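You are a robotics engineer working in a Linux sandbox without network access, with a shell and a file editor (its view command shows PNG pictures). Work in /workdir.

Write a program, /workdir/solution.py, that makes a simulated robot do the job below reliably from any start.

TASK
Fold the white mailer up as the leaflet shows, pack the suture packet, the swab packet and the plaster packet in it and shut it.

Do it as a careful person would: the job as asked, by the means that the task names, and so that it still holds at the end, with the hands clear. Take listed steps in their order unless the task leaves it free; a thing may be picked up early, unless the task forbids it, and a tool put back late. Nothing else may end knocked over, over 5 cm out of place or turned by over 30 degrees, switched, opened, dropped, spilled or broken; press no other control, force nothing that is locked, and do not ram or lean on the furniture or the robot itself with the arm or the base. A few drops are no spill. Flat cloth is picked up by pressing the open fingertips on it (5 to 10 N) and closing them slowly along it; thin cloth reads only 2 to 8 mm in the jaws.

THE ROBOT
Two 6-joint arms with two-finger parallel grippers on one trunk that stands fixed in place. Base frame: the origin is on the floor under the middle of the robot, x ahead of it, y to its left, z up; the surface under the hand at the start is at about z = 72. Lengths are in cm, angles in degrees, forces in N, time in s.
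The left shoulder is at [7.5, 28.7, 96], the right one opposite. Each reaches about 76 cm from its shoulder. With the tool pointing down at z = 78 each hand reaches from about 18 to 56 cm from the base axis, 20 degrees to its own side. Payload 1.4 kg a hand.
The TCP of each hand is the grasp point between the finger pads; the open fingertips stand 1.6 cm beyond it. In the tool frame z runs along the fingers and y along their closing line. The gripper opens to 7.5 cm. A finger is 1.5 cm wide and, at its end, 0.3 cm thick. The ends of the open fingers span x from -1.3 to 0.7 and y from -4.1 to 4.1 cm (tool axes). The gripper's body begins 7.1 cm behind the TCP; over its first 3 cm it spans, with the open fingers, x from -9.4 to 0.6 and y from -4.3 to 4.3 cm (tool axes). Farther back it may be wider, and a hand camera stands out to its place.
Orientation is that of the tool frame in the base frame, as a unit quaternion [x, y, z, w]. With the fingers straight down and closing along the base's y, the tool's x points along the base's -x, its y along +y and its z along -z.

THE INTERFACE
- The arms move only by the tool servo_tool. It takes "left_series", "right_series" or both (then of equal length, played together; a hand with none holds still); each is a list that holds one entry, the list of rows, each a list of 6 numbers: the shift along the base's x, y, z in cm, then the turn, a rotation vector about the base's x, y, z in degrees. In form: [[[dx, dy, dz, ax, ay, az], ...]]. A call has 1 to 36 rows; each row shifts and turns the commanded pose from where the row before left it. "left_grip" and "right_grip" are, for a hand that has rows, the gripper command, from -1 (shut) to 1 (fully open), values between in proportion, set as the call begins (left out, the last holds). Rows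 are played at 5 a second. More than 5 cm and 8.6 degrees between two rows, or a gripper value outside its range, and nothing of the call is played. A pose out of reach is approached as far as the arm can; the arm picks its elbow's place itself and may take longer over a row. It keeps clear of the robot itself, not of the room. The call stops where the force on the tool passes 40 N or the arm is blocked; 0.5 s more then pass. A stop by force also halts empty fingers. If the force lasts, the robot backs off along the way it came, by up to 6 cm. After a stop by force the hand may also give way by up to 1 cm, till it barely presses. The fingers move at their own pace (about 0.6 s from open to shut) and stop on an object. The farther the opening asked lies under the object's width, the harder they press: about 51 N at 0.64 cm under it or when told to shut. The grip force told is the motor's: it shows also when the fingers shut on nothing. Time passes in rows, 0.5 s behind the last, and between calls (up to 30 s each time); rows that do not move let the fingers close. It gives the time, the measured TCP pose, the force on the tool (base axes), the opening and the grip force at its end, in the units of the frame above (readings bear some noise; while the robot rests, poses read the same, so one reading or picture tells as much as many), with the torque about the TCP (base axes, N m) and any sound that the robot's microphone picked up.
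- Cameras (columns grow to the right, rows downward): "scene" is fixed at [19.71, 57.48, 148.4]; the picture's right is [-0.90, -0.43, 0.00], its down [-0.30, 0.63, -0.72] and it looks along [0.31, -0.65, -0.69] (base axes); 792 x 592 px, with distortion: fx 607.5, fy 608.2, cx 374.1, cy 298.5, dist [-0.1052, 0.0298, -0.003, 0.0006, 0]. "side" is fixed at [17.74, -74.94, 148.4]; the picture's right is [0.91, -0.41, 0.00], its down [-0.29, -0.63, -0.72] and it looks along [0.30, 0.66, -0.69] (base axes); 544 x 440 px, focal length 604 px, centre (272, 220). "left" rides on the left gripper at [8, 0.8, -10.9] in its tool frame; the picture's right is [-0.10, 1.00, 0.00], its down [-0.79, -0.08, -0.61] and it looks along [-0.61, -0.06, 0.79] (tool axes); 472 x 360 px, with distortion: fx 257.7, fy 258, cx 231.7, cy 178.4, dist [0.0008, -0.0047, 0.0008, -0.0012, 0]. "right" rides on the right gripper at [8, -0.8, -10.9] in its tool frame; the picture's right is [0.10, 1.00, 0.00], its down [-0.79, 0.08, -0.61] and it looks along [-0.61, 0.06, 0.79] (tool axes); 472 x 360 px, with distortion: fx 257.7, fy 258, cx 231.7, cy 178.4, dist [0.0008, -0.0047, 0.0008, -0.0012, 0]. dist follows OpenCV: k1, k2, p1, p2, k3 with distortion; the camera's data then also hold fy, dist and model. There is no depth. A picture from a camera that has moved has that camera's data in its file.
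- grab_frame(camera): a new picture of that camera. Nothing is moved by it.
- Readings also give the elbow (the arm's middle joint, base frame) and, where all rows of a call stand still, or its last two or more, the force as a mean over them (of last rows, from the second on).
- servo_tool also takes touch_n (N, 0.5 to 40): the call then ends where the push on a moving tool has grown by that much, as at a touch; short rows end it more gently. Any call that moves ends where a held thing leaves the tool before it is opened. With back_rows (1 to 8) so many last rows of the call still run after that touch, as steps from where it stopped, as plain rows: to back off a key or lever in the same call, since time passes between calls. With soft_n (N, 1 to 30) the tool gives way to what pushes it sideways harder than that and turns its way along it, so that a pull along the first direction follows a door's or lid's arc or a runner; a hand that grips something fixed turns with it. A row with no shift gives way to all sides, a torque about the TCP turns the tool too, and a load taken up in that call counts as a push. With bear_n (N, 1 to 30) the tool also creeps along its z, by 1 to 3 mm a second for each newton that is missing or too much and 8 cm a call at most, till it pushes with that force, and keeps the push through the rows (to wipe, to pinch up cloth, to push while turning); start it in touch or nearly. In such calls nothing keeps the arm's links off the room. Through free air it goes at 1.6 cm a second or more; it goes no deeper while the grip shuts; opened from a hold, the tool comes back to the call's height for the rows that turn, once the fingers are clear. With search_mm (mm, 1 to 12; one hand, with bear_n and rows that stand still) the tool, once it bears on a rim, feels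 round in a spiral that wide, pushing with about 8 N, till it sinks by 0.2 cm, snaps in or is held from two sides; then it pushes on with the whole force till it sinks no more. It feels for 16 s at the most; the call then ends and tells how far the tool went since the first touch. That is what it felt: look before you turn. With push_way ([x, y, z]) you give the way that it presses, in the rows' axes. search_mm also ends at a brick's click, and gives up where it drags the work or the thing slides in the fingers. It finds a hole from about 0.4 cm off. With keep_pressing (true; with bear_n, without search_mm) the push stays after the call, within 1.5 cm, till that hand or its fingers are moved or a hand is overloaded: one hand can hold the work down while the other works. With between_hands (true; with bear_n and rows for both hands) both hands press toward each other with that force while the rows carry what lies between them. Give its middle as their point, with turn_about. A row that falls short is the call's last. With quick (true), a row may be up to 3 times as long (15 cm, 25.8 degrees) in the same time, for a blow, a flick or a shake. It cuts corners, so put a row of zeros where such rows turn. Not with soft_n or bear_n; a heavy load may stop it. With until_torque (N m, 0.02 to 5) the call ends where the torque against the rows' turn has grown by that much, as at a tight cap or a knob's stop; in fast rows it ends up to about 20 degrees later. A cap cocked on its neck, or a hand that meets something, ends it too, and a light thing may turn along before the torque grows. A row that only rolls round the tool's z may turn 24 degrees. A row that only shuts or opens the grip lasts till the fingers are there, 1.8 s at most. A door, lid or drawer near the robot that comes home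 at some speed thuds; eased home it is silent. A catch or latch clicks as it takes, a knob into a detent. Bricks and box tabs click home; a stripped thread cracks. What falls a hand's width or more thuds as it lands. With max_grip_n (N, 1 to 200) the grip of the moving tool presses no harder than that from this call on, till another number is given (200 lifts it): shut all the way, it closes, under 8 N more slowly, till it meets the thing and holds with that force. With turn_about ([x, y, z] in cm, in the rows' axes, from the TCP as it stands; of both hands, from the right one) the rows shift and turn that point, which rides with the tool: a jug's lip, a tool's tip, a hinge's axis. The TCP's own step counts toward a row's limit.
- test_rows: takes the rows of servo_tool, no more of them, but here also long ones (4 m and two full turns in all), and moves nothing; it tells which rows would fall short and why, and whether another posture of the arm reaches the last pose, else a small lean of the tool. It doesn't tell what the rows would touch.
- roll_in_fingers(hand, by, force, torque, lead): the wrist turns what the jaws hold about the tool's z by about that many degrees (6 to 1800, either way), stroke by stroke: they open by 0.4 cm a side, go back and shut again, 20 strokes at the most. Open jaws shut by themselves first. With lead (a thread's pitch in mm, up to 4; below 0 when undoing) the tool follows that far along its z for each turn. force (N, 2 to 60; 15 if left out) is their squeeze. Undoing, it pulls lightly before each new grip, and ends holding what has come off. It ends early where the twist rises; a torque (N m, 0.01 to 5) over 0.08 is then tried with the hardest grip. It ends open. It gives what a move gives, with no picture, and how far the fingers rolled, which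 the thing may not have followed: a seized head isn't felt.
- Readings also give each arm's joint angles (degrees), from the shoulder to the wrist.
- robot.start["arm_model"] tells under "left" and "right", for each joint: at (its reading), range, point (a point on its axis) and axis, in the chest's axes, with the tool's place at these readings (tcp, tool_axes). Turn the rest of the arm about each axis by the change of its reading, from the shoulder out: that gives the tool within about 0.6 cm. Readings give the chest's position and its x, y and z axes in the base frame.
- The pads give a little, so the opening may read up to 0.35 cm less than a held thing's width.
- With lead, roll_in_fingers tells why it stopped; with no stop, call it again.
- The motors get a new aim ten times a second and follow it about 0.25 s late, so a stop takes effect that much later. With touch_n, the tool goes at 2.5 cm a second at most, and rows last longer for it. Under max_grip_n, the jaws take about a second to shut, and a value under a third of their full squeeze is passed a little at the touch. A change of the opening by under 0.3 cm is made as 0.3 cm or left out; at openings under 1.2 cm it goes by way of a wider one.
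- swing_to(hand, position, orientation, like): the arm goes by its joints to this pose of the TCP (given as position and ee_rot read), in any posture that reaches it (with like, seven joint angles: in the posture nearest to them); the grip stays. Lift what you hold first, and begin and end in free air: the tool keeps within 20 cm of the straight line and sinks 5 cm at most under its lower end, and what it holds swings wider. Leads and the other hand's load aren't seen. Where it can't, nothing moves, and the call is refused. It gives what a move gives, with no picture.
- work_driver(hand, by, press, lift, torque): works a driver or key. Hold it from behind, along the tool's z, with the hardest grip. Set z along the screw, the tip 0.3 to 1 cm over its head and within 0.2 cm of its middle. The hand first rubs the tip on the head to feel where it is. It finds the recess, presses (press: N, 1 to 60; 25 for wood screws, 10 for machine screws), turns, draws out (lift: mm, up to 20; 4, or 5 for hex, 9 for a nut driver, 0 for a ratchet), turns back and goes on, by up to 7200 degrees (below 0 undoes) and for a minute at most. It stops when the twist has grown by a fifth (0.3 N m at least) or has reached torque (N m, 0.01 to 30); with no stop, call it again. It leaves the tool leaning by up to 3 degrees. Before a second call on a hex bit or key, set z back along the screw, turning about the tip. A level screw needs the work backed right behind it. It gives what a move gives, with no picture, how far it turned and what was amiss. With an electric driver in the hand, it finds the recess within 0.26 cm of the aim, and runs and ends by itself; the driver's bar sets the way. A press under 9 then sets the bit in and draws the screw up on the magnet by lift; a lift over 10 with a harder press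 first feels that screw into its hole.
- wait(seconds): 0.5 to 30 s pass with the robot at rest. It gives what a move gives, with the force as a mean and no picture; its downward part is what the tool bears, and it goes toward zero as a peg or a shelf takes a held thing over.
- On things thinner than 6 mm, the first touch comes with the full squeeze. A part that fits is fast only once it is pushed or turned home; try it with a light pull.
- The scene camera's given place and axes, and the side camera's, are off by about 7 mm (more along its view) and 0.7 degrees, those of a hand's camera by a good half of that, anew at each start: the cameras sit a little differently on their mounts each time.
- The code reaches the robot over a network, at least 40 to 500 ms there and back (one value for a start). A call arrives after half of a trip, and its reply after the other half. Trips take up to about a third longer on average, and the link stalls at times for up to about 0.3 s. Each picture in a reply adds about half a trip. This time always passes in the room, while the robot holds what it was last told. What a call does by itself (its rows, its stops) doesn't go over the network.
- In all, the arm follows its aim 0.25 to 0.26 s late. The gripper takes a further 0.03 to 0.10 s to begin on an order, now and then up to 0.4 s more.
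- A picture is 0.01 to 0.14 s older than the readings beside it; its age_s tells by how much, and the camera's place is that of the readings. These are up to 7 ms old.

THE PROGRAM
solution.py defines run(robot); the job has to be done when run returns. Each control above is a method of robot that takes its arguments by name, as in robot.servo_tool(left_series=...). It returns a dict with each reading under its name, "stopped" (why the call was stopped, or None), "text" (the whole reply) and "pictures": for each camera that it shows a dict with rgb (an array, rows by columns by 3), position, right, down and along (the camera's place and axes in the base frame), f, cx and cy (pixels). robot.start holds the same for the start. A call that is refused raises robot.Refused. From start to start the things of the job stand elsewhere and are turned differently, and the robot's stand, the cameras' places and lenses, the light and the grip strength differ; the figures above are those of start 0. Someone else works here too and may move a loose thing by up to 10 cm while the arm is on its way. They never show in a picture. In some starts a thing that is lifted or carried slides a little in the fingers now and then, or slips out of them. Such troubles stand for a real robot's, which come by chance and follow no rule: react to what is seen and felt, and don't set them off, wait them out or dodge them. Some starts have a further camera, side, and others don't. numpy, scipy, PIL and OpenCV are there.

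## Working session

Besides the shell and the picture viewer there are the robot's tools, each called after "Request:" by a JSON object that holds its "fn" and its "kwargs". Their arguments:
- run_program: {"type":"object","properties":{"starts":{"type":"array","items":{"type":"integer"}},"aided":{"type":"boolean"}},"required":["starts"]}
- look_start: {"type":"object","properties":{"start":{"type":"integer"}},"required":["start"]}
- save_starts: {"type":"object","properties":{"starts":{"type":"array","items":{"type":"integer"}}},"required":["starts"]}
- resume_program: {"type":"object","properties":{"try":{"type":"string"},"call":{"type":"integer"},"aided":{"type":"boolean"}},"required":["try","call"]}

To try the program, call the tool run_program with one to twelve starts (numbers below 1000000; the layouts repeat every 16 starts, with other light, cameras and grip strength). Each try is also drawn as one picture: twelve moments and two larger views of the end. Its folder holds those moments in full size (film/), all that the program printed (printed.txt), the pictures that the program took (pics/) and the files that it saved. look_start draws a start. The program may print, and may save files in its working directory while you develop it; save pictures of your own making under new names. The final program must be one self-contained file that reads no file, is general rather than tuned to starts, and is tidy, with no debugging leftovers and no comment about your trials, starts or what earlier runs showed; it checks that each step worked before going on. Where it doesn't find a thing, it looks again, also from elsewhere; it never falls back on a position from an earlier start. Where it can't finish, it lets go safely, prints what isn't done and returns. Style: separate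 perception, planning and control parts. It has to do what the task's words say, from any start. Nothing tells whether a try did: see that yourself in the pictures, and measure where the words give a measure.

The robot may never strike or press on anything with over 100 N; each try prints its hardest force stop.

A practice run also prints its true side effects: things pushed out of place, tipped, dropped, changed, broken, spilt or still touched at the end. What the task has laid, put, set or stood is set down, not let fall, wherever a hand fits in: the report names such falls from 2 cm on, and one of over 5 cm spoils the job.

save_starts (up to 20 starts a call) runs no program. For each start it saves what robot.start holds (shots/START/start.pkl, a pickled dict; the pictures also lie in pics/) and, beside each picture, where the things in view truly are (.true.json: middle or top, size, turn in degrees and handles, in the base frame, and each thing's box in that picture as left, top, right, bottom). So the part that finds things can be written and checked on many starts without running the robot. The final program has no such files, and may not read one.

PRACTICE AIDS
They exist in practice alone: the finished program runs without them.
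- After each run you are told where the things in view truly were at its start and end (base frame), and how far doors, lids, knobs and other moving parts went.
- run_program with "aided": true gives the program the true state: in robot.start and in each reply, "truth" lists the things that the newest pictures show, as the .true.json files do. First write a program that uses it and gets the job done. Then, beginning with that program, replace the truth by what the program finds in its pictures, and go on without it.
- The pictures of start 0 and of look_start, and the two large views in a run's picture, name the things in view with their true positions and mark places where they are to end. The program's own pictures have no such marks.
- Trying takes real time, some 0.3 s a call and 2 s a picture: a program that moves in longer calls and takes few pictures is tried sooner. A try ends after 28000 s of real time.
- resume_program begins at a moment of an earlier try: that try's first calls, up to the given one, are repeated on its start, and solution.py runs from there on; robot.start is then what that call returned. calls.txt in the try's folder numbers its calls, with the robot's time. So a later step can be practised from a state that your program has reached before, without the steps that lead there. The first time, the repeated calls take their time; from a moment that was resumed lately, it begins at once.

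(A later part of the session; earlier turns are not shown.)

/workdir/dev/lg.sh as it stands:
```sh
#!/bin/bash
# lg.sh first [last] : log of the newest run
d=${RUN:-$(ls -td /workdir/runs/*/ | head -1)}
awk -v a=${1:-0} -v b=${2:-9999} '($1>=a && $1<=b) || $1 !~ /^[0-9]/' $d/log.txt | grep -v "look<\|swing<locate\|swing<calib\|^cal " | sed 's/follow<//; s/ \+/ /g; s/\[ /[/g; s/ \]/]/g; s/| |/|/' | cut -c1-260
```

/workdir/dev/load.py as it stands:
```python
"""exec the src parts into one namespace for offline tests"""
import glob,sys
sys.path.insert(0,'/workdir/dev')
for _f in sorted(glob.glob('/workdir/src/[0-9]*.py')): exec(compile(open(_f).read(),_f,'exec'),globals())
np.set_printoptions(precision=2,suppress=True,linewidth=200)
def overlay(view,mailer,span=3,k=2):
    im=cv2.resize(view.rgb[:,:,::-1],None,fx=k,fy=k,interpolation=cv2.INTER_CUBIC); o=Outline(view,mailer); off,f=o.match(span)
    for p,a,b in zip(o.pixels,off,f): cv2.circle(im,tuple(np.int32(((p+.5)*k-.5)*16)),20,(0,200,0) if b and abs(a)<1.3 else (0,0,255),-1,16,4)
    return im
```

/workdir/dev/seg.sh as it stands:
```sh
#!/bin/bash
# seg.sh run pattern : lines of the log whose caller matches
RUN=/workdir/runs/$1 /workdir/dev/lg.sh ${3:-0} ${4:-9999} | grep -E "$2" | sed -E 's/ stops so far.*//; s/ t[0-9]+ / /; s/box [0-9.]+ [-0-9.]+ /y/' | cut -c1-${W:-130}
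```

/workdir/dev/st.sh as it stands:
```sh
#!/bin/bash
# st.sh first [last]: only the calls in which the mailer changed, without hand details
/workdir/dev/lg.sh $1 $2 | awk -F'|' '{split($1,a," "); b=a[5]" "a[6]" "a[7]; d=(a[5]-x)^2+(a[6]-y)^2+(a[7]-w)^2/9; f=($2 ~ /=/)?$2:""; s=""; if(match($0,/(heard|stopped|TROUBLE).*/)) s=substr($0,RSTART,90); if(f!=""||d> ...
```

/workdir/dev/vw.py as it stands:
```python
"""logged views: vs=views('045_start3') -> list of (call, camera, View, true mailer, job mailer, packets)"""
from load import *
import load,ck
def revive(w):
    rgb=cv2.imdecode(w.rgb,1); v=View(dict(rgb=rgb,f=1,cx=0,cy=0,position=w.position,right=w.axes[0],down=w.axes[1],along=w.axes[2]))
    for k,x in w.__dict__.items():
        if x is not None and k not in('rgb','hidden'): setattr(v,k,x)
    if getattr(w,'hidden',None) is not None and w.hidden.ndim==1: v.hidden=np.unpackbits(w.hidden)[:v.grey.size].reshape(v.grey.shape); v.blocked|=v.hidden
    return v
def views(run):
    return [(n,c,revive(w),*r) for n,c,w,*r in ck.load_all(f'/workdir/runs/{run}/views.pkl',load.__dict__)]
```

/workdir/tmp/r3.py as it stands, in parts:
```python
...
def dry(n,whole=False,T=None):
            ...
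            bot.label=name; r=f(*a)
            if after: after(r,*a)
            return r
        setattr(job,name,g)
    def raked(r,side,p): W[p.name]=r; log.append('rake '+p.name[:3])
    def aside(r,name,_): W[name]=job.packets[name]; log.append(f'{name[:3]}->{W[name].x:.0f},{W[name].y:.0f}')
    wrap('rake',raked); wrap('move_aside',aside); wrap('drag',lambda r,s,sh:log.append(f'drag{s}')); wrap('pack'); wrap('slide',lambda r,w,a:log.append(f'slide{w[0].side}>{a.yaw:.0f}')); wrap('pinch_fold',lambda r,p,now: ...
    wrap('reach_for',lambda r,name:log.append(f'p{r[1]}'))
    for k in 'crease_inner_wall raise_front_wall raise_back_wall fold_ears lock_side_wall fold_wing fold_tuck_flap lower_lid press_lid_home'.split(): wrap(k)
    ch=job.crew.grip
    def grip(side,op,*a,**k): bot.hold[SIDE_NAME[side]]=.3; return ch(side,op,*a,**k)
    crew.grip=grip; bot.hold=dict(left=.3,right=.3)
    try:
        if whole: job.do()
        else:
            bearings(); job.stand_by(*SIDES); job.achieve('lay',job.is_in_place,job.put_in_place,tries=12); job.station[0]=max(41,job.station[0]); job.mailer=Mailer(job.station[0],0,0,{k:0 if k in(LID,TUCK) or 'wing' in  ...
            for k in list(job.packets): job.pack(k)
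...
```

```bash
cd /workdir && for s in 16 25 30; do echo == $s; a=$(grep 'MARK raising the back' runs/050_start$s/log.txt | head -1 | cut -d' ' -f1); b=$(grep 'MARK locking' runs/050_start$s/log.txt | head -1 | cut -d' ' -f1); RUN=runs/050_start$s dev/st.sh $a $b; done; ls runs/050_start16 runs/050_start16/pics | head -30; cat tmp/tk.py | head -60
```

```text
== 16
162 1v [0.95/307 d -0.32]; 162 raising [back wall ]; 163 swing [39.1 -0.1 -1]; 165 pin Rtop=-5 Rin=6; 170 pinch_fold back=41 Lbe=14 Rout=-3; 171 back=10 Lbe=0; 176 1v [0.88/299 d -0.11]; 177 swing [38.6 -0.1 -0]; 179 push_along back=71 lid=9 Rout=-0; 180 back=121 lid=6; 181 back=142 lid=1 Lbe=-10 Rbe=-10; 182 back=106 Lbe=-1 Rbe=-1 Rout=-3; 183 back=76; 185 1v [0.88/326 d -0.23]; 186 unpin [38.6 0.1 -1] Rout=0 Rtop=-1 Rin=14; 189 2v [0.88/652 d -0.23]; 190 swing [38.6 0.1 -1]; 193 grip front=75; 194 slide [41.1 -0.1 -1] back=73; 199 2v [0.87/646 d -0.20]; 200 swing [41.1 -0.1 -1]; 202 pin Rtop=-4 Rin=5; 204 push_along Lfe=108; 205 front=69 Lfe=147; 206 Lfe=79; 208 1v [0.82/356 d -0.25]; 209 swing [41.2 -0.2 -1]; 210 push_along Lbe=25; 211 back=62 Lbe=136; 213 Lbe=74; 215 1v [0.83/430 d -0.15]; 216 unpin [41.2 -0.1 -1] Rtop=-1 Rin=13; 219 2v [0.91/813 d -0.20]; 219 folding [ears in ]; 220 swing [41.2 -0.1 -1]; 222 pin Ltop=-5 Lin=6; 224 push_along front=75 Rfe=106; 225 front=71 Rfe=147; 226 Rfe=79; 228 1v [0.93/385 d -0.36]; 229 swing [41.2 0.0 -1]; 230 push_along Rbe=18; 231 back=58 Rbe=145; 233 Rbe=79; 235 1v [0.91/369 d -0.25]; 236 unpin [41.3 -0.2 -0] Ltop=-1 Lin=14; 239 2v [0.93/768 d -0.23]; 239 locking [side wall ]; 
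== 25
171 1v [0.96/330 d 0.09]; 171 raising [back wall ]; 172 swing [37.3 0.1 1]; 174 pin Rtop=-5 Rin=7; 179 pinch_fold back=41 Lbe=13 Rout=-3; 180 back=10 Lbe=0; 185 1v [0.92/286 d 0.06]; 186 swing [37.0 0.1 1]; 188 push_along back=72 lid=10; 189 back=122 lid=6 Rout=-0; 190 back=142 lid=1 Lbe=-11 Rbe=-11; 191 back=106 Lbe=-2 Rbe=-2 Rout=-3; 193 swing back=77; 194 1v [0.91/323 d 0.09]; 195 unpin [37.0 0.2 1] Rout=0 Rtop=-1 Rin=13; 198 2v [0.96/663 d 0.13]; 198 folding [ears in ]; 199 swing [37.0 0.2 1]; 203 slide [40.9 0.2 0] back=75; 208 2v [0.94/664 d 0.04]; 209 swing [40.9 0.2 0]; 211 pin Rtop=-4 Rin=5; 213 push_along Lfe=98; 214 front=69 Lfe=147; 215 Lfe=79; 218 1v [0.89/347 d 0.13]; 219 swing [40.9 0.2 0]; 220 push_along Lbe=24; 221 back=64 Lbe=138; 223 Lbe=75; 225 1v [0.82/408 d 0.15]; 226 unpin [41.0 0.4 0] Rtop=-1 Rin=13; 229 2v [0.89/806 d -0.01]; 230 swing [41.0 0.4 0]; 232 pin Ltop=-5 Lin=6; 234 push_along front=77 Rfe=98; 235 front=71 Rfe=148; 236 Rfe=80; 239 1v [0.85/393 d 0.08]; 240 swing [41.0 0.4 0]; 241 push_along Rbe=18; 242 back=59 Rbe=139; 244 Rbe=75; 246 1v [0.87/375 d 0.06]; 247 unpin [41.1 -0.3 0] Ltop=-1 Lin=14; 250 2v [0.87/753 d -0.00]; 
== 30
251 swing [35.9 0.2 1]; 251 raising [back wall ]; 252 swing [35.9 0.2 1]; 254 pin Rtop=-4 Rin=5; 259 pinch_fold back=44 Lbe=10 Rout=-2; 260 back=11 Lbe=0; 265 1v [0.92/290 d 0.07]; 266 swing [35.7 0.2 1]; 268 push_along back=72 lid=9 Rin=8; 269 back=122 lid=6 Rout=0 Rin=4; 270 back=143 lid=1 Lbe=-11 Rbe=-11; 271 back=107 Lbe=-2 Rbe=-2 Rout=-3; 272 back=77; 274 1v [0.88/322 d 0.07]; 275 unpin [35.8 0.6 0] Rout=0 Rtop=-1 Rin=13; 278 2v [0.90/670 d -0.06]; 278 folding [ears in ]; 279 swing [35.8 0.6 0]; 283 slide [41.0 -0.1 -1]; 288 2v [0.86/673 d -0.10]; 289 swing [41.0 -0.1 -1]; 291 pin Rtop=-4 Rin=5; 293 push_along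 front=73 Lfe=105; 294 front=67 Lfe=150; 295 Lfe=80; 298 1v [0.88/402 d 0.08]; 299 swing [41.0 0.0 -1]; 300 push_along Lbe=25; 301 back=64 Lbe=140; 303 Lbe=76; 305 1v [0.84/478 d 0.15]; 306 unpin [41.0 0.3 -2] Rtop=-2 Rin=13; 309 2v [0.90/953 d -0.14]; 309 folding [ears in ]; 310 swing [41.0 0.3 -2]; 312 pin Ltop=-5 Lin=7; 314 push_along front=74 Rfe=100; 315 front=68 Rfe=153; 316 Rfe=82; 319 1v [0.84/445 d -0.04]; 320 swing [41.0 0.3 -2]; 321 push_along Rbe=19; 322 Rbe=139; 324 Rbe=75; 326 1v [0.85/436 d -0.01]; 327 unpin [41.1 -0.1 -1] Ltop=-1 Lin=14; 330 2v [0.86/865 d -0.12]; 
runs/050_start16:
calls.txt
ck_0.pkl
ck_107.pkl
ck_130.pkl
ck_151.pkl
ck_162.pkl
ck_189.pkl
ck_219.pkl
ck_239.pkl
ck_261.pkl
ck_302.pkl
ck_335.pkl
ck_355.pkl
ck_373.pkl
ck_391.pkl
ck_408.pkl
ck_426.pkl
ck_468.pkl
ck_54.pkl
ck_65.pkl
ck_79.pkl
ck_93.pkl
film
film.png
log.txt
pics
printed.txt
solution.py
views.pkl
"tracker prototype helpers"
import sys; sys.path.insert(0,'/workdir/dev')
from vw import *
import pickle,time,os
def brief(M,ref=None,thr=3): return ' '.join(f"{''.join(w[0] for w in n.split())}{v:.0f}" for n,v in M.folds.items() if abs(v-(ref.folds[n] if ref else 0))>thr)
def crop(view,M,im,k,pad=14):
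    px=np.vstack([view.project(c) for c in M.corners()]); h,w=view.grey.shape
    a=np.clip(px.min(0)-pad,0,[w,h]).astype(int)*k; b=np.clip(px.max(0)+pad,0,[w,h]).astype(int)*k
    return im[a[1]:b[1],a[0]:b[0]]
def tile(ims,cols,w=420,h=420,f='/workdir/tmp/m.png'):
    out=[]
    for lab,im in ims:
        s=min(w/im.shape[1],h/im.shape[0]); im=cv2.resize(im,None,fx=s,fy=s,interpolation=cv2.INTER_AREA)[:h,:w]; t=np.zeros((h,w,3),np.uint8); t[:im.shape[0],:im.shape[1]]=im
        cv2.putText(t,str(lab),(3,14),0,.5,(0,0,255),1); out.append(t)
    while len(out)%cols: out.append(out[0]*0)
    cv2.imwrite(f,np.vstack([np.hstack(out[i:i+cols]) for i in range(0,len(out),cols)]))
```

```bash
cd /workdir && for s in 27 29; do echo == $s; W=140 dev/seg.sh 050_start$s 'roll_side|seat_side|MARK lock|TROUBLE' 250 430 | sed 's/_side_wall//; s/grip<//' | grep -v 'swing<' | awk '!/seat/ || /=|heard|stopped/' ; done
```

```text
== 27
252 MARK locking a side wall
276 roll y-3 | Rfe=90 Rbe=90 Rout=90 Rtop=13 Rin=40 | r [-1.5 9.6 5.5] F[3 -8 -5] op3.2
277 roll y-3 | Rtop=24 Rin=97 | r [-1.4 9.6 3.7] F[2 0 -12] op3.3 g6
278 roll y-3 | Rout=86 Rtop=78 Rin=53 | r [-2.2 9.5 2.9] F[0 -2 -26] op3.4 g12
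279 roll y-3 | Rtop=68 Rin=74 | r [-1.4 9.8 3.] F[0 -1 2] op3.2
280 seat y-3 | Rout=88 Rtop=73 Rin=85 | r [-0.8 8. 1.9] F[2 -3 -2] op3.2
281 seat y-3 | Rtop=78 Rin=92 | r [-0.9 8.7 1.6] F[-3 3 0] op2.0
282 seat y-3 | Rtop=71 Rin=109 | r [-0.9 9.2 1.5] F[-3 2 1] op0.8 g44
284 seat y-4 | Rtop=77 Rin=103 | r [-1.3 9.3 0.5] F[0 1 -19] op0.9 g9
287 seat y-6 | Lfe=78 Lbe=76 | r [-1.4 9.3 0.3] F[1 -1 -24] op0.9 g11
298 MARK locking a side wall
323 roll y-0 | Lfe=94 Lbe=94 Lout=91 Ltop=12 Lin=38 | l [-1.6 9.5 5.5] F[3 -5 -5] op3.2
324 roll y-0 | Lfe=90 Lbe=90 Ltop=22 Lin=100 | l [-1.6 9.6 3.7] F[2 1 -12] op3.3 g5
325 roll y-0 | Lout=87 Ltop=71 Lin=65 | l [-2.4 9.3 2.8] F[0 1 -26] op3.5 g13
326 roll y-0 | Ltop=61 Lin=80 | l [-1.6 9.7 3.] F[0 -1 0] op3.2
327 seat y-0 | Ltop=66 Lin=91 | l [-0.9 7.9 1.9] F[3 -3 -2] op3.2
328 seat y-0 | Lout=89 Ltop=70 Lin=100 | l [-1. 8.5 1.6] F[-3 2 0] op2.0
329 seat y-0 | Ltop=68 Lin=112 | l [-0.9 9. 1.5] F[-2 1 0] op0.8 g43
331 seat y-0 | Ltop=71 Lin=109 | l [-1.5 9.1 0.2] F[-3 2 -17] op0.9 g10
335 seat y-0 | Ltop=69 Lin=111 | l [-1.3 8.8 0.5] F[-4 3 9] op0.9 g9
336 seat y-0 | Ltop=57 Lin=94 | l [-1.4 8.1 2.9] F[1 1 2] op3.5
337 seat y-0 | Lout=87 Ltop=54 Lin=88 | l [-1.5 8.1 2.9] F[1 0 1] op5.5
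338 seat y-0 | Ltop=51 Lin=84 | l [-1.4 8.1 2.9] F[2 -1 1] op7.5
339 seat y-0 | Lfe=80 Ltop=39 Lin=65 | l [-1.1 14. 14.3] F[-3 3 1] op7.5
344 MARK locking a side wall
350 roll y-0 | Lfe=90 Lbe=90 Lout=90 | l [-1.4 9.5 5.2] F[1 -3 0] op3.2
351 roll y-0 | Lout=84 Ltop=49 Lin=80 | l [-1.8 9.8 3.4] F[2 1 -12] op3.3 g6
352 roll y-0 | Ltop=57 Lin=71 | l [-2.6 9.4 2.8] F[4 -1 -31] op3.4 g15
353 roll y-0 | Lout=86 Lin=81 | l [-1.6 9.9 3.] F[0 0 -1] op3.2 g2 stopped:stopped in row 8 (left hand): the held thing left the t
354 roll y-0 | r [-1.2 3.5 0.4] F[1 -1 -21] op0.0
355 roll y-0 | Lin=88 | l [-1.7 9.6 2.9] F[-1 0 2] op3.1
356 seat y-0 | Lout=88 Lin=99 | l [-1.2 7.8 1.8] F[2 -3 -3] op3.1
357 seat y-0 | Ltop=62 Lin=108 | l [-1.3 8.5 1.5] F[-2 3 1] op1.9
358 seat y-0 | Ltop=66 Lin=114 | l [-1.3 8.9 1.5] F[-3 3 0] op0.8 g43
360 seat y-0 | Ltop=70 Lin=110 | l [-1.9 9. 0.2] F[-3 2 -19] op0.9 g10
365 seat y1 | Ltop=56 Lin=94 | l [-1.3 8. 2.9] F[-1 0 3] op3.5
366 seat y1 | Ltop=53 Lin=89 | l [-1.4 7.9 2.9] F[0 -2 2] op5.5
367 seat y1 | Lout=85 Ltop=49 Lin=83 | l [-1.3 7.9 2.9] F[0 -2 1] op7.5
368 seat y1 | Lfe=80 Ltop=39 Lin=67 | l [-1.4 13.8 14.3] F[-3 2 0] op7.5
373 MARK locking a side wall
379 roll y1 | Lfe=90 Lbe=90 Lout=90 | l [-1.4 9.5 5.3] F[3 -4 -1] op3.2
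380 roll y1 | Lout=84 Ltop=53 Lin=76 | l [-1.9 9.7 3.3] F[4 -2 -15] op3.3 g8
381 roll y1 | Ltop=60 Lin=68 | l [-2.6 9.4 2.8] F[4 -2 -32] op3.4 g15
382 roll y1 | Lout=87 Ltop=56 Lin=85 | l [-1.6 9.8 2.9] F[0 -1 -2] op3.2 g1 stopped:stopped in row 9 (left hand): the held thing l
383 roll y1 | r [-1.4 3.6 0.3] F[1 -2 -22] op0.0
384 roll y1 | Lin=89 | l [-1.6 9.6 2.9] F[0 -1 1] op3.2
385 seat y1 | Lin=100 | l [-1.1 7.9 1.9] F[3 -4 -2] op3.2
386 seat y1 | Lout=89 Ltop=61 Lin=108 | l [-1.1 8.4 1.7] F[-2 3 1] op1.9
387 seat y1 | Ltop=65 Lin=115 | l [-1.1 8.9 1.6] F[-5 4 1] op0.8 g39
389 seat y1 | Ltop=67 Lin=113 | l [-1.8 8.9 0.2] F[-3 3 -15] op0.9 g10
394 seat y2 | Ltop=55 Lin=95 | l [-1.4 8. 2.9] F[1 -1 2] op3.5
395 seat y2 | Lout=87 Ltop=52 Lin=89 | l [-1.5 8. 3.1] F[1 -2 1] op5.5
396 seat y2 | Ltop=49 Lin=84 | l [-1.4 7.9 3.1] F[2 -1 1] op7.5
397 seat y2 | Lfe=80 Ltop=39 Lin=69 | l [-1.1 13.9 14.4] F[-2 3 1] op7.5
402 MARK locking a side wall
408 roll y2 | Lfe=90 Lbe=90 Lout=90 | l [-1.4 9.5 5.1] F[3 -6 -2] op3.2
409 roll y2 | Lout=86 Ltop=58 Lin=75 | l [-1.9 9.6 3.3] F[4 -3 -16] op3.3 g8
410 roll y2 | Ltop=67 Lin=60 | l [-2.8 9.2 2.8] F[3 -2 -32] op3.5 g16
411 roll y2 | Lout=88 Ltop=51 Lin=97 | l [-1.7 9.6 2.6] F[0 -1 2] op3.0
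412 seat y2 | Ltop=57 Lin=102 | l [-1.1 7.9 1.5] F[2 -3 -2] op3.0
413 seat y2 | Ltop=62 Lin=110 | l [-1.1 8.6 1.3] F[-2 2 1] op1.8
414 seat y2 | Lout=90 Lin=116 | l [-1.1 9. 1.2] F[-3 2 1] op0.8 g40
416 seat y2 | Ltop=64 | l [-1.6 9. 0.2] F[-2 3 -20] op0.9 g9
421 seat y2 | Lout=88 Ltop=55 Lin=97 | l [-1.3 8.1 2.8] F[-1 0 2] op3.5
422 seat y2 | Ltop=52 Lin=91 | l [-1.4 8.1 2.8] F[1 -2 0] op5.5
423 seat y2 | Lout=85 Ltop=48 Lin=85 | l [-1.6 8. 2.8] F[0 -1 0] op7.5
424 seat y2 | Lfe=80 Ltop=39 Lin=70 | l [-1.4 13.9 14.] F[-2 2 0] op7.5
429 MARK locking a side wall
== 29
259 TROUBLE the walls don't come square
263 MARK locking a side wall
295 roll y2 | Rfe=90 Rbe=90 Rout=90 Rtop=16 Rin=42 | r [-1.7 9.7 5.4] F[4 -7 -5] op3.2
296 roll y2 | Rtop=38 Rin=84 | r [-1.6 9.8 3.9] F[1 0 -13] op3.3 g6
297 roll y2 | Lfe=84 Rout=87 Rtop=84 Rin=50 | r [-2.3 9.5 3.1] F[0 1 -25] op3.4 g12
298 roll y2 | Rtop=79 Rin=63 | r [-1.5 9.8 3.] F[-1 0 2] op3.2
299 seat y2 | Rtop=86 Rin=72 | r [-1. 8.1 1.9] F[1 -3 -3] op3.2
300 seat y2 | Rout=90 Rtop=80 Rin=88 | r [-1. 8.7 1.8] F[-2 3 -2] op2.0 g8
301 seat y2 | Rtop=72 Rin=109 | r [-1.1 9.3 1.8] F[-2 2 2] op0.9 g41
310 seat y2 | Rin=106 | r [-1.5 8.6 3.1] F[1 -1 1] op7.5
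317 MARK locking a side wall
332 roll y2 | Lfe=95 Lbe=93 Lout=91 Ltop=12 Lin=39 | l [-1.9 9.3 5.4] F[3 -7 -4] op3.3 g2
333 roll y2 | Lfe=90 Lbe=90 Ltop=22 Lin=99 | l [-1.7 9.5 3.6] F[2 1 -13] op3.3 g4
334 roll y2 | Lout=88 Ltop=78 Lin=64 | l [-2.3 9.3 2.7] F[2 -4 -28] op3.5 g14
335 roll y2 | Ltop=65 Lin=75 | l [-1.5 9.5 3.1] F[0 -2 1] op3.2
336 seat y2 | Ltop=70 Lin=86 | l [-0.9 7.7 1.8] F[3 -2 -2] op3.2
337 seat y2 | Lout=90 Ltop=74 Lin=96 | l [-0.9 8.4 1.7] F[-2 3 -1] op1.9
338 seat y2 | Ltop=68 Lin=112 | l [-0.9 8.8 1.6] F[-3 2 3] op0.8 g41
345 seat y2 | Ltop=60 Lin=93 | l [-1.2 8.2 2.9] F[0 0 2] op3.5
346 seat y2 | Lout=87 Ltop=56 Lin=88 | l [-1.2 8.2 3.] F[0 -1 2] op5.5
347 seat y2 | Ltop=54 Lin=83 | l [-1.3 8.2 3.] F[1 -2 1] op7.5
348 seat y2 | Lfe=81 Ltop=42 Lin=67 | l [-1.3 13.7 14.2] F[-3 2 0] op7.5
353 MARK locking a side wall
359 roll y2 | Lfe=90 Lbe=90 Lout=90 | l [-1.4 9.4 4.9] F[2 -5 -1] op3.3 g1
360 roll y2 | Lout=85 Ltop=62 | l [-1.7 9.6 3.4] F[3 -2 -19] op3.1 g50
361 roll y2 | Ltop=60 | l [-1.7 9.3 4.1] F[3 -2 -11] op3.1 g50 stopped:stopped in row 6 (left hand): the force on the tool passed 
367 TROUBLE stopped in row 6 (left hand): the force on the tool passed its limit at 42 N (the readings are from after the stop); the command
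371 MARK locking a side wall
377 roll y3 | front=82 Lfe=90 Lbe=90 Lout=90 | l [-1.1 9.4 5.4] F[2 -5 -2] op3.2
378 roll y3 | Lout=84 Ltop=52 Lin=77 | l [-1.6 9.7 3.3] F[3 -1 -12] op3.3 g6
379 roll y3 | Ltop=60 Lin=68 | l [-2.2 9.5 2.9] F[2 -1 -31] op3.3 g18
380 roll y3 | Ltop=54 Lin=81 | l [-1.5 9.7 3.] F[1 -1 0] op3.2 stopped:stopped in row 7 (left hand): the held thing left the tool;
381 roll y3 | r [-0.8 3.9 0.5] F[2 -3 -26] op0.0
382 roll y3 | Lout=87 Ltop=56 Lin=86 | l [-1.5 9.5 2.9] F[0 -1 2] op3.2
383 seat y3 | Ltop=61 Lin=96 | l [-0.9 7.7 1.7] F[2 -2 -3] op3.2
384 seat y3 | Lout=89 Ltop=66 Lin=105 | l [-1. 8.4 1.3] F[-3 2 1] op1.8
385 seat y3 | Lin=112 | l [-1.1 8.8 1.2] F[-3 3 0] op0.8 g42
392 seat y3 | Ltop=59 Lin=92 | l [-1.1 7.9 2.8] F[0 0 3] op3.5
393 seat y3 | Lout=87 Ltop=56 Lin=86 | l [-1.2 7.8 2.9] F[1 -2 2] op5.5
394 seat y3 | Ltop=53 Lin=82 | l [-1.2 7.9 2.9] F[1 -1 1] op7.5
395 seat y3 | Lfe=81 Ltop=42 Lin=67 | l [-1.1 13.8 14.2] F[-3 2 0] op7.5
400 MARK locking a side wall
406 roll y3 | Lfe=90 Lbe=90 Lout=90 | l [-1.2 9.3 5.] F[2 -7 -2] op3.2 g1
407 roll y3 | Lout=88 Ltop=74 Lin=74 | l [-1.5 9.4 3.2] F[4 -2 -15] op3.3 g8
408 roll y3 | Ltop=84 Lin=66 | l [-2.1 9.3 2.7] F[6 -4 -33] op3.5 g17
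409 roll y3 | Ltop=63 Lin=81 | l [-1.3 9.4 2.8] F[1 -2 1] op3.2
410 seat y3 | Lin=93 | l [-0.8 7.8 1.8] F[2 -3 -2] op3.2
411 seat y3 | Ltop=69 Lin=102 | l [-0.9 8.5 1.4] F[-3 3 1] op1.8
412 seat y3 | Lout=90 Lin=112 | l [-1. 8.7 1.4] F[-3 1 2] op0.8 g42
419 seat y3 | Lout=88 Ltop=61 Lin=89 | l [-1.1 7.9 3.] F[0 0 3] op3.5
420 seat y3 | Ltop=58 Lin=83 | l [-1.1 7.9 3.] F[1 -2 0] op5.5
421 seat y3 | Lout=86 Ltop=55 Lin=79 | l [-1.1 7.8 3.] F[0 -1 1] op7.5
422 seat y3 | Lfe=80 Ltop=45 Lin=67 | l [-1. 13.4 14.2] F[-3 3 1] op7.5
427 MARK locking a side wall
```

```bash
cd /workdir && for s in 16 17 18 24 25 27 28 29 30; do echo == $s; python3 - <<EOF
import re
st={}; out=[]
for l in open('runs/050_start$s/log.txt'):
    for k,v in re.findall(r'(\w+)=(-?\d+)',l): st[k]=int(v)
    if 'MARK lock' in l and out: print(' '.join(out)); out=[]
    m=re.search(r'\| ([lr]) \[(.*?)\] F\[(.*?)\] op([\d.]+)( g\d+)?',l)
    if m and ('roll_side' in l or 'seat_side' in l) and 'swing' not in l:
        S=m[1].upper(); F=list(map(int,m[3].split())); c=l.count('click')
        if 'roll' in l and F[2]<-22 and float(m[4])>2: out.append(f"{l.split()[0]} {S} f{st['front']} b{st['back']} press({st[S+'top']},{st[S+'in']})")
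        elif 'seat' in l and float(m[4])<1.2 and (c or F[2]<-12 or (m[5] and int(m[5][2:])>30)): out.append(f"{'clamp' if F[2]>-12 else 'seat'}({st[S+'top']},{st[S+'in']})"+'!'*c)
        elif c: out.append('op'+m[4]+'!'*c)
        if 'seat' in l and float(m[2].split()[2])>12: out.append(f"-> {st[S+'top']},{st[S+'in']}")
print(' '.join(out))
EOF
done
```

```text
== 16
285 R f88 b89 press(81,56) clamp(72,108) clamp(72,108) clamp(80,100)!!
319 L f88 b89 press(77,57) clamp(71,109) seat(80,100)!! -> 80,100
== 17
293 R f86 b88 press(79,58) clamp(70,110) clamp(70,110) seat(70,110) clamp(70,110) clamp(70,110) seat(70,110) clamp(70,110) -> 43,65
352 R f87 b88 press(70,58) clamp(68,111) clamp(68,111) seat(80,101) seat(80,101) -> 77,101
391 L f83 b84 press(78,63) clamp(69,111) clamp(69,111) seat(69,111) clamp(69,111) clamp(69,111) seat(69,111) clamp(69,111) -> 42,66
418 L f83 b84 press(62,66) clamp(67,111) clamp(67,111) seat(79,101) seat(77,103) -> 77,103
== 18
266 R f87 b88 press(82,56) clamp(70,111) clamp(70,111) seat(70,111) clamp(70,111) clamp(70,111) seat(70,111) clamp(70,111) -> 44,66
303 R f87 b87 press(60,67) clamp(69,110) clamp(69,110) seat(69,110) clamp(69,110) clamp(69,110) seat(69,110) clamp(69,110) -> 44,66

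== 24
321 R f88 b86 press(83,53) clamp(72,108) seat(77,103) seat(77,103) -> 77,103
358 L f82 b85 press(66,61) clamp(69,111) seat(75,105) seat(75,105) -> 75,105
== 25
308 R f87 b87 press(78,56) clamp(70,110) seat(80,100)!! -> 80,100
342 L f87 b87 press(77,54) clamp(72,109) seat(81,99)!! -> 81,99
== 27
278 R f87 b88 press(78,53) clamp(71,109) seat(77,103) seat(77,103) -> 77,103
325 L f83 b82 press(71,65) clamp(68,112) seat(71,109) seat(71,109) -> 39,65
352 L f83 b82 press(57,71) clamp(66,114) seat(70,110) seat(70,110) -> 39,67
381 L f83 b82 press(60,68) clamp(65,115) seat(67,113) seat(67,113) -> 39,69
410 L f83 b82 press(67,60) clamp(62,116) clamp(62,116) seat(64,116) seat(64,116) -> 39,70
437 L f83 b82 press(55,73) clamp(64,116) seat(69,111) seat(69,111) -> 39,70
== 28
309 R f87 b87 press(98,28) clamp(71,109) seat(82,98)!! -> 82,98
343 L f87 b87 press(84,53) clamp(71,109) clamp(71,109) seat(81,100)!! -> 81,100
== 29
297 R f87 b87 press(84,50) clamp(72,109) clamp(72,109) seat(72,109) clamp(72,109) clamp(72,109) seat(72,109) clamp(72,109) -> 72,106
334 L f85 b82 press(78,64) clamp(68,112) clamp(68,112) seat(68,112) clamp(68,112) clamp(68,112) seat(68,112) clamp(68,112) -> 42,67
379 L f82 b82 press(60,68) clamp(66,112) clamp(66,112) seat(66,112) clamp(66,112) clamp(66,112) seat(66,112) clamp(66,112) -> 42,67
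408 L f82 b82 press(84,66) clamp(69,112) clamp(69,112) seat(69,112) clamp(69,112) clamp(69,112) seat(69,112) clamp(69,112) -> 45,67

== 30
354 R f82 b89 press(80,60) clamp(69,112) seat(75,105) seat(75,105) -> 75,105
391 L f82 b84 press(75,67) clamp(70,110) clamp(70,110) seat(70,110) clamp(70,110) clamp(70,110) seat(70,110) clamp(70,110) -> 41,66
418 L f82 b84 press(69,66) clamp(68,113) clamp(68,113) seat(68,113) clamp(68,113) clamp(68,113) seat(68,113) clamp(68,113) -> 42,67
447 L f82 b84 press(61,67) clamp(67,111) clamp(67,111) seat(78,102) seat(78,102) -> 78,102
```

```bash
cd /workdir && W=170 dev/seg.sh 050_start17 'seat_side' 294 305 | sed 's/_side_wall//; s/grip<//'; W=170 dev/seg.sh 050_start18 'seat_side' 268 278 | sed 's/_side_wall//; s/grip<//';  W=170 dev/seg.sh 050_start25 'seat_side' 309 320 | sed 's/_side_wall//; s/grip<//'; sed -n 1,200p dev/sim.py
```

```text
295 seat y1 | Rtop=72 Rin=86 | r [-1.1 7.9 1.7] F[3 -3 -2] op3.2
296 seat y1 | Rout=89 Rtop=77 Rin=93 | r [-1.1 8.5 1.6] F[-3 3 1] op2.0
297 seat y1 | Rtop=70 Rin=110 | r [-1.3 9. 1.4] F[-3 4 -1] op0.9 g38
298 seat y1 | r [-1.3 9. 1.4] F[-3 3 0] op0.9 g38
299 seat y-0 | r [-1.4 9.1 1.1] F[-1 1 -23] op0.9 g38
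300 seat y-0 | r [-1.1 9. 1.4] F[-1 3 0] op0.9 g38
301 seat y-0 | r [-1.1 9. 1.4] F[-1 2 0] op0.9 g38
302 seat y-0 | r [-1.5 9.1 0.9] F[-1 2 -24] op0.9 g38
303 seat y-0 | r [-1.2 9. 1.4] F[-1 2 0] op0.9 g38
304 seat y-0 | Rtop=64 Rin=96 | r [-1.4 8.6 2.7] F[0 0 3] op3.5
305 seat y-0 | Rtop=61 Rin=88 | r [-1.4 8.6 2.7] F[1 -2 1] op5.5
268 seat y-1 | Rtop=74 Rin=84 | r [-0.9 8. 1.7] F[2 -3 -2] op3.2
269 seat y-1 | Rout=89 Rtop=76 Rin=94 | r [-0.9 8.6 1.6] F[-2 3 0] op1.8 g1
270 seat y-1 | Rtop=70 Rin=111 | r [-0.9 9.1 1.6] F[-3 3 2] op0.8 g42
271 seat y-1 | r [-0.9 9.1 1.6] F[-3 3 2] op0.8 g43
272 seat y-1 | r [-1.3 9.4 1.2] F[0 2 -25] op0.8 g42
273 seat y-1 | r [-0.9 9. 1.6] F[-2 2 3] op0.8 g42
274 seat y-1 | r [-0.9 9. 1.7] F[-2 3 2] op0.8 g42
275 seat y-1 | r [-1.3 9.5 1.] F[0 1 -26] op0.8 g42
276 seat y-1 | r [-0.9 9. 1.6] F[-2 1 2] op0.8 g43
277 seat y-1 | Rtop=63 Rin=91 | r [-1.2 8.5 2.9] F[0 0 2] op3.6
278 seat y-1 | Rout=87 Rtop=60 Rin=86 | r [-1.3 8.5 2.9] F[1 -1 1] op5.5
310 seat y1 | Rtop=72 Rin=85 | r [-0.7 8.1 2.] F[2 -2 -2] op3.2
311 seat y1 | Rout=89 Rtop=76 Rin=92 | r [-0.9 8.7 1.7] F[-2 3 0] op2.0
312 seat y1 | Rtop=70 Rin=110 | r [-0.9 9.2 1.7] F[-3 2 2] op0.8 g38
313 seat y1 | r [-0.9 9.3 1.6] F[-3 2 2] op0.9 g13
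314 seat y1 | Lbe=77 Rtop=80 Rin=100 | r [-1.4 9.5 0.3] F[-2 2 -16] op0.9 g9 heard:click, click
315 seat y0 T2 | r [-1.1 9. 1.] F[-1 1 4] op0.9 g9
316 seat y0 | Lbe=75 | r [-1. 8.7 2.9] F[-2 -1 2] op3.5
317 seat y0 | r [-1. 8.7 3.] F[1 -2 1] op5.5
318 seat y0 | r [-0.8 8.5 3.2] F[1 -2 1] op7.5
319 seat y0 | r [-0.6 14.1 14.4] F[-3 2 0] op7.5
"""Own MuJoCo stand-in of robot + mailer, for designing moves. Sim(start, mailer) acts as `robot`."""
import mujoco, pickle, copy
from load import *
import geo
from scipy.spatial.transform import Rotation as Rot
ST=pickle.load(open('/workdir/shots/10/start.pkl','rb'))
def f(v): return ' '.join(f'{x:.5f}' for x in np.ravel(v))
def short(n): return n.replace('white mailer ','').replace('right ','R').replace('left ','L').replace(' wall','').replace('wall ','').replace('front ear','fe').replace('back ear','be').replace('lid wing','wing').replace(' flap','').replace('outer','out').replace('inner','in')
def clen(n): return {'front':18.2,'back':18.2,'lid':16.7,'tuck':15.8,'fe':5.5,'be':5.5,'out':10.8,'top':10.3,'in':10.3,'wing':9.5}[short(n).lstrip('LR')]
PACK={'suture':(9.5,4.8),'swab':(7,5.4),'plaster':(8.5,4.2)}
class Sim:
    class Refused(Exception): pass
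    def __init__(s,mailer,q0=None,packets={},mu=1.3,lag=.5,card=.45):
        s.arm={h:Arm(ST,g) for h,g in(('left',1),('right',-1))}; A='';B='';ACT='';EQ=''; s.verts={}
        def mesh(name,v,extra):
            nonlocal A
            A+=f'<mesh name="{name}" vertex="{f(v/100)}"/>'; s.verts[name]=v
            return f'<geom name="{name}" type="mesh" mesh="{name}" {extra}/>'
        for h,a in s.arm.items():
            P=geo.arm_parts(geo.KIN[h],h,a.home,0); on={1:['upper'],2:['fore','elbow'],3:['j4','l4','j5'],4:[],5:['plate','motor','crank','bar','cam']}
            ex=f'contype="2" conaffinity="0" priority="1" mass="0.001" condim="3" friction="{mu}"'
            for i in range(6):
                B+=f'<body name="{h}{i}" gravcomp="1"><inertial pos="{f(a.points[i]/100)}" mass=".05" diaginertia=".001 .001 .001"/><joint name="{h}{i}" pos="{f(a.points[i]/100)}" axis="{f(a.axes[i])}" armature="{STIFFNESS[i]*.002}" damping="{STIFFNESS[i]*.08}" frictionloss="{STIFFNESS[i]*np.radians(FRICTION_LAG[i])*lag}" solreffriction=".004 1" solimpfriction=".99 .999 .001"/>'
                for k in on.get(i,[]): B+=mesh(f'{h[0]}.{k}',P[k],ex)
                ACT+=f'<position name="{h}{i}" joint="{h}{i}" kp="{STIFFNESS[i]}"/>'
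            for sg,n in((1,'fa'),(-1,'fb')):
                B+=f'<body name="{h}{n}" gravcomp="1"><inertial pos="{f(a.tcp/100)}" mass=".03" diaginertia="1e-5 1e-5 1e-5"/><joint name="{h}{n}" type="slide" axis="{f(sg*a.tool[:,1])}" range="0 .0375" armature=".3" damping="20"/>'+''.join(mesh(f'{h[0]}.{n}{j}',P[f'{n}{j}'],ex) for j in range(4))+'</body>'
            B+='</body>'*6; ACT+=f'<position name="{h}g" joint="{h}fa" kp="16000" kv="100" forcerange="-100 100"/>'; EQ+=f'<joint joint1="{h}fa" joint2="{h}fb" solref=".004 1" solimp=".99 .999 .001"/>'
        def panel(n):
            p=PANELS[n]; o=p.outline
            x=f'<body name="{short(n)}">'+('<freejoint name="box"/>' if n=='floor' else f'<joint name="{short(n)}" pos="{f([p.crease[0]/100,p.crease[1]/100,.0015])}" axis="{f([*p.axis,0])}" range="-40 172" armature="2e-5" damping="{clen(n)*3e-4}" stiffness=".5" frictionloss=".001" solreffriction=".004 1" solimpfriction=".99 .999 .001"/>')
            ex=f'contype="1" conaffinity="3" density="150" friction="{card}" condim="3"'
            if short(n) in('Lin','Rin'): o=o-[0,.08]*np.sign(o)*(np.abs(o)>20)
            if len(o)==4 and 'inner' not in n:
                lo,hi=o.min(0),o.max(0); s.verts[short(n)]=np.array([[*a,z] for a in o for z in(0,.3)])
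                x+=f'<geom name="{short(n)}" type="box" pos="{f([*(lo+hi)/200,.0015])}" size="{f([*(hi-lo)/200,.0015])}" {ex}/>'
            else: x+=mesh(short(n),np.array([[*a,z] for a in o for z in(0,.3)]),ex)
            return x+''.join(panel(c) for c in CREASES if PANELS[c].parent==n)+'</body>'
        B+=panel('floor')
        for n,(x,y,yaw) in packets.items():
            L,W=PACK[n]; s.verts[n]=geo.boxv([-L/2,L/2],[-W/2,W/2],[-.8,.8]); B+=f'<body name="{n}" pos="{x/100} {y/100} .728" euler="0 0 {yaw}"><freejoint/><geom name="{n}" type="box" size="{L/200} {W/200} .008" mass=".015" contype="1" conaffinity="3" friction=".5"/></body>'
        s.m=m=mujoco.MjModel.from_xml_string(f'<mujoco><option timestep=".002" integrator="implicitfast" cone="elliptic" impratio="20"/><default><geom solref=".004 1" solimp=".97 .999 .0005"/></default><asset>{A}</asset><worldbody><geom name="table" type="plane" pos="0 0 .72" size="2 2 .1" contype="1" conaffinity="3" friction=".45"/>{B}</worldbody><actuator>{ACT}</actuator><equality>{EQ}</equality></mujoco>')
        s.d=d=mujoco.MjData(m); adr=lambda n:m.joint(n).qposadr[0]
        s.ja={h:[adr(f'{h}{i}') for i in range(6)] for h in s.arm}; s.ca=np.array([adr(short(n)) for n in CREASES]); s.cj=np.array([m.joint(short(n)).id for n in CREASES]); s.ba=adr('box')
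        s.My=np.array([clen(n)*.007 for n in CREASES]); s.rest=np.array([mailer.folds[n] for n in CREASES],float); s.top=s.rest/.56+10; s.locked=set()
        d.qpos[s.ca]=np.radians(s.rest); d.qpos[s.ba:s.ba+7]=[*mailer.origin/100,cosd(mailer.yaw/2),0,0,sind(mailer.yaw/2)]
        s.q={};s.cmd={};s.g={};s.gt={}
        for h,g in(('left',1),('right',-1)):
            w=parked(g); a=s.arm[h]; s.q[h]=a.solve(w.point,w.turn,np.array(ST[h+'_joint angles'])[JOINTS],TIP,a.limits); s.cmd[h]=a.pose(s.q[h]); s.g[h]=s.gt[h]=7.5
            d.qpos[s.ja[h]]=np.radians(s.q[h]-a.home); d.qpos[adr(h+'fa')]=d.qpos[adr(h+'fb')]=.0375
        for side in(1,-1):
            if mailer.folds[part(side,'wall top')]==90: s.locked.add(side)
        s.n=0; s.film=[]; s.touch={}; s.guard=[]; s.tick(); s.start=dict(ST,**s.reply())
    def mailer(s):
        p=s.d.qpos[s.ba:s.ba+7]; R=Rot.from_quat(p[[4,5,6,3]]).as_matrix(); s.tilt=np.degrees(np.arccos(min(1,R[2,2])))
        return Mailer(p[0]*100,p[1]*100,np.degrees(np.arctan2(R[1,0],R[0,0])),dict(zip(CREASES,np.degrees(s.d.qpos[s.ca]))))
    def tick(s):
        m,d=s.m,s.d; th=np.degrees(d.qpos[s.ca]); s.top=np.maximum(s.top,np.abs(th)); rg=.44*s.top+5.6; s.rest=np.clip(s.rest,th-rg,th+rg)
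        k=s.My*np.interp(s.top,(12,28),(s.unbroken,1))/np.radians(rg); rest=s.rest.copy(); m.dof_frictionloss[m.jnt_dofadr[s.cj]]=s.My*.12
        for side in(1,-1):
            i=[CREASES.index(part(side,n)) for n in('outer wall','wall top','inner wall')]
            if side not in s.locked and abs(th[i[0]]-90)<7 and abs(th[i].sum()-270)<6: s.locked.add(side); s.sound='click'
            if side in s.locked: k[i]=3; rest[i]=90
        m.jnt_stiffness[s.cj]=k; m.qpos_spring[s.ca]=np.radians(rest)
        for h,a in s.arm.items():
            i=m.actuator(h+'0').id; d.ctrl[i:i+6]=np.radians(s.q[h]-a.home); s.g[h]+=np.clip(s.gt[h]-s.g[h],-.2,.2); d.ctrl[i+6]=s.g[h]/200-(.003 if s.g[h]<.01 else 0)
        mujoco.mj_step(m,d,10)
    def note(s):
        m,d=s.m,s.d; F=np.zeros(6); tot={}
        for i,c in enumerate(d.contact):
            a,b=sorted(m.geom(g).name for g in c.geom); 
            if '.' in b: a,b=b,a
            if '.' in a or s.all and 'table' not in(a,b):
                mujoco.mj_contactForce(m,d,i,F); tot[a+'>'+b]=tot.get(a+'>'+b,0)+np.linalg.norm(F[:3])
        for k,v in tot.items():
            if v>.05: s.touch[k]=max(s.touch.get(k,0),v)
        s.film.append((s.n,d.qpos.copy()))
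        if s.watch and len(s.film)%s.every==0:
            M=s.mailer(); t=' '.join(f'{k}:{v:.1f}' for k,v in tot.items() if v>.05 and k[0] in s.who)
            if t: print('    ',s.n,f'{M.x:.1f} {M.yaw:.1f} T{s.tilt:.0f}',' '.join(f'{short(n)}={v:.0f}' for n,v in M.folds.items() if short(n) in s.watch),t)
    unbroken=3; watch=(); every=2; who='l'
    all=False; check=True; avoid=()
    def reply(s,**more):
        r=dict(stopped=None,t=s.d.time,pictures={},**more)
        if getattr(s,'sound',None): r['heard']=s.sound; s.sound=None
        for h,a in s.arm.items():
            q=np.degrees(s.d.qpos[s.ja[h]])+a.home; p,R=a.pose(q)
            r.update({h+'_position':p,h+'_ee_rot':Rot.from_matrix(R).as_quat(),h+'_joint angles':np.insert(q,2,0),h+'_opening':round(s.d.joint(h+'fa').qpos[0]*200,2),h+'_wrist_force':np.zeros(3),h+'_grasp_force':max(0,-s.d.actuator(h+'g').force[0]/2)})
        return r
    def servo_tool(s,max_grip_n=None,**a):
        s.n+=1; s.touch={}; s.guard=[]; H=[h for h in s.arm if h+'_series' in a]; n=len(a[H[0]+'_series'][0]); worst=[(9,),(9,),(9,)]; more={}
        for h in H:
            if h+'_grip' in a: s.gt[h]=(a[h+'_grip']+1)*3.75
            if max_grip_n: s.m.actuator(h+'g').forcerange=np.array([-2,2])*min(max_grip_n,51)
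        for i in range(n):
            q0=dict(s.q); q1=dict(s.q)
            for h in H:
                r=np.array(a[h+'_series'][0][i]); s.cmd[h]=s.cmd[h][0]+r[:3],rotation(r[3:])@s.cmd[h][1]
                q=s.arm[h].solve(*s.cmd[h],s.q[h],np.zeros(3),s.arm[h].limits+[[-2],[2]])
                if q is None: more['out of reach']=1
                else: q1[h]=q
            for t in np.arange(1,11)/10: s.q={h:q0[h]+t*(q1[h]-q0[h]) for h in q0}; s.tick()
            s.note()
            if s.check and (i%3==0 or i==n-1):
                A={h:geo.arm_parts(geo.KIN[h],h,s.q[h],s.g[h]) for h in s.q}
                worst[0]=min(worst[0],geo.nearest(A['left'],A['right'],3),key=lambda x:x[0])
                for h in H: worst[1]=min(worst[1],geo.nearest({k:v for k,v in A[h].items() if k!='upper'},{'beam':geo.BEAM},3),key=lambda x:x[0])
                if s.avoid:
                    B={n:s.verts[n]@s.d.xmat[s.m.geom(n).bodyid[0]].reshape(3,3).T+s.d.xpos[s.m.geom(n).bodyid[0]]*100 for n in s.avoid}
                    for h in H: worst[2]=min(worst[2],geo.nearest({k:v for k,v in A[h].items() if k!='upper'},B,3),key=lambda x:x[0])
        s.guard=[f'GUARD {w[0]:.1f} {w[1]} {w[2]}' for w in worst if w[0]<2.5]
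        for _ in range(25): s.tick()
        s.note(); return s.reply(**more)
    def wait(s,seconds):
        s.n+=1; s.touch={}; s.guard=[]
        for _ in range(int(seconds*50)): s.tick()
        s.note(); return s.reply()
    def picture(s,qpos,eye,at=(0,0,6),f=620,W=400,H=310):
        m=s.m; d=mujoco.MjData(m); d.qpos[:]=qpos; mujoco.mj_kinematics(m,d); parts=[]; c=np.r_[qpos[s.ba:s.ba+2]*100,72]
        for n,v in s.verts.items():
            if n[2:] in('upper','elbow','fore'): continue
            b=m.geom(n).bodyid[0]; col=(200,140,110) if n[:2]=='l.' else (110,180,110) if n[:2]=='r.' else (170,220,255) if n[1:] in('fe','be','wing') else (255,230,200) if n[1:] in('in','top') else (60,60,230) if n in PACK else (250,250,250)
            parts.append((v@d.xmat[b].reshape(3,3).T+d.xpos[b]*100,col))
        return geo.draw(geo.vcam(c+eye,c+at,f,W,H),parts)
    def strip(s,first=0,last=10**9,k=8,eye=(-42,8,34),cols=4,**kw):
        fr=[x for x in s.film if first<=x[0]<=last]; ims=[]
        for i in np.linspace(0,len(fr)-1,k).astype(int):
            im=s.picture(fr[i][1],np.array(eye),**kw); cv2.putText(im,str(fr[i][0]),(4,16),0,.5,(0,0,255),1); ims.append(im)
        cv2.imwrite('/workdir/tmp/m.png',np.vstack([np.hstack(ims[i:i+cols]) for i in range(0,k,cols)]))
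def folds(**k): return {n:k.get(short(n),k.get(short(n).lstrip('LR').replace('in','inn') if short(n)[1:]=='in' else short(n).lstrip('LR'),0.)) for n in CREASES}
def make(mailer,verbose=True,noise=0,seed=0,lag=.5,**kw):
    "a Job on a fresh sim, located by the truth"
    import load
    load.SAG[:]=0; load.FLEX[:]=0; load.BACKLASH[:]=0
    sim=Sim(mailer,lag=1,**kw); job=Job(sim); rng=np.random.default_rng(seed); last={}
    def locate(*a,**k):
        m=sim.mailer(); e=rng.normal(size=3)*noise*[.5,.5,2]; job.mailer=Mailer(m.x+e[0],m.y+e[1],m.yaw+e[2],{n:v+rng.normal()*noise*8 for n,v in m.folds.items()})
    for hand in job.crew.hands.values(): hand.arm.errors[12:15]=rng.normal(size=3)*noise; hand.arm.errors[3:6]=rng.normal(size=3)*noise
    job.locate=locate; locate(); take=job.crew.take
    def logged(r):
        m=sim.mailer(); ch={n:v for n,v in m.folds.items() if abs(v-last.get(n,mailer.folds[n]))>2}; last.update(ch)
        if verbose and (ch or sim.touch or sim.guard): print(f"{sim.n} t{r['t']:.0f} box {m.x:.1f} {m.y:.1f} {m.yaw:.1f}{' TILT%.0f'%sim.tilt if sim.tilt>2 else ''} |",' '.join(f'{short(n)}={v:.0f}' for n,v in ch.items()),'|',' '.join(f'{k}:{v:.1f}' for k,v in sim.touch.items()),*sim.guard,r.get('heard',''))
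        return take(r)
    job.crew.take=logged
    return sim,job

def step(sim,job,label,fn,ok=()):
    "runs fn; prints the state after it, and the hand contacts (max force), those of other parts than fingers marked"
    T={}; G={}; take=job.crew.take; m0=sim.mailer(); top=dict(m0.folds); tilt=[0]; n0=sim.n+1; S=[]
    def logged(r):
        for k,v in sim.touch.items():
            a,b=k.split('>'); k=(a[0] if a[2:4] in('fa','fb') else '!'+a if '.' in a else a)+'>'+b
            if v>T.get(k,(0,))[0]: T[k]=(v,sim.n)
        for g in sim.guard: _,d,*w=g.split(); w='-'.join(w); G[w]=min(G.get(w,(9,)),(float(d),sim.n))
        m=sim.mailer(); tilt[0]=max(tilt[0],sim.tilt); S.extend([r['heard']] if r.get('heard') else []); return take(r)
    job.crew.take=logged; f0=len(sim.film); job.locate()
    try: fn()
    except Trouble as e: print('  TROUBLE',e)
    job.crew.take=take; m=sim.mailer(); Q=np.degrees([q[sim.ca] for _,q in sim.film[f0:]]).reshape(-1,len(CREASES))
    ch=[f'{short(n)}={m.folds[n]:.0f}({lo:.0f}..{hi:.0f})' for n,lo,hi in zip(CREASES,Q.min(0),Q.max(0)) if hi-lo>6] if len(Q) else []
    print(f"{label} [{n0}-{sim.n}] t{sim.d.time:.0f} box {m.x:.1f} {m.y:.1f} {m.yaw:.0f}{' T%d'%tilt[0] if tilt[0]>2 else ''}",*ch,'|',*[f'{k}:{v:.0f}@{n}' for k,(v,n) in T.items() if k not in ok and v>.3],*[f'G:{k}={d}@{n}' for k,(d,n) in G.items()],*S)
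```

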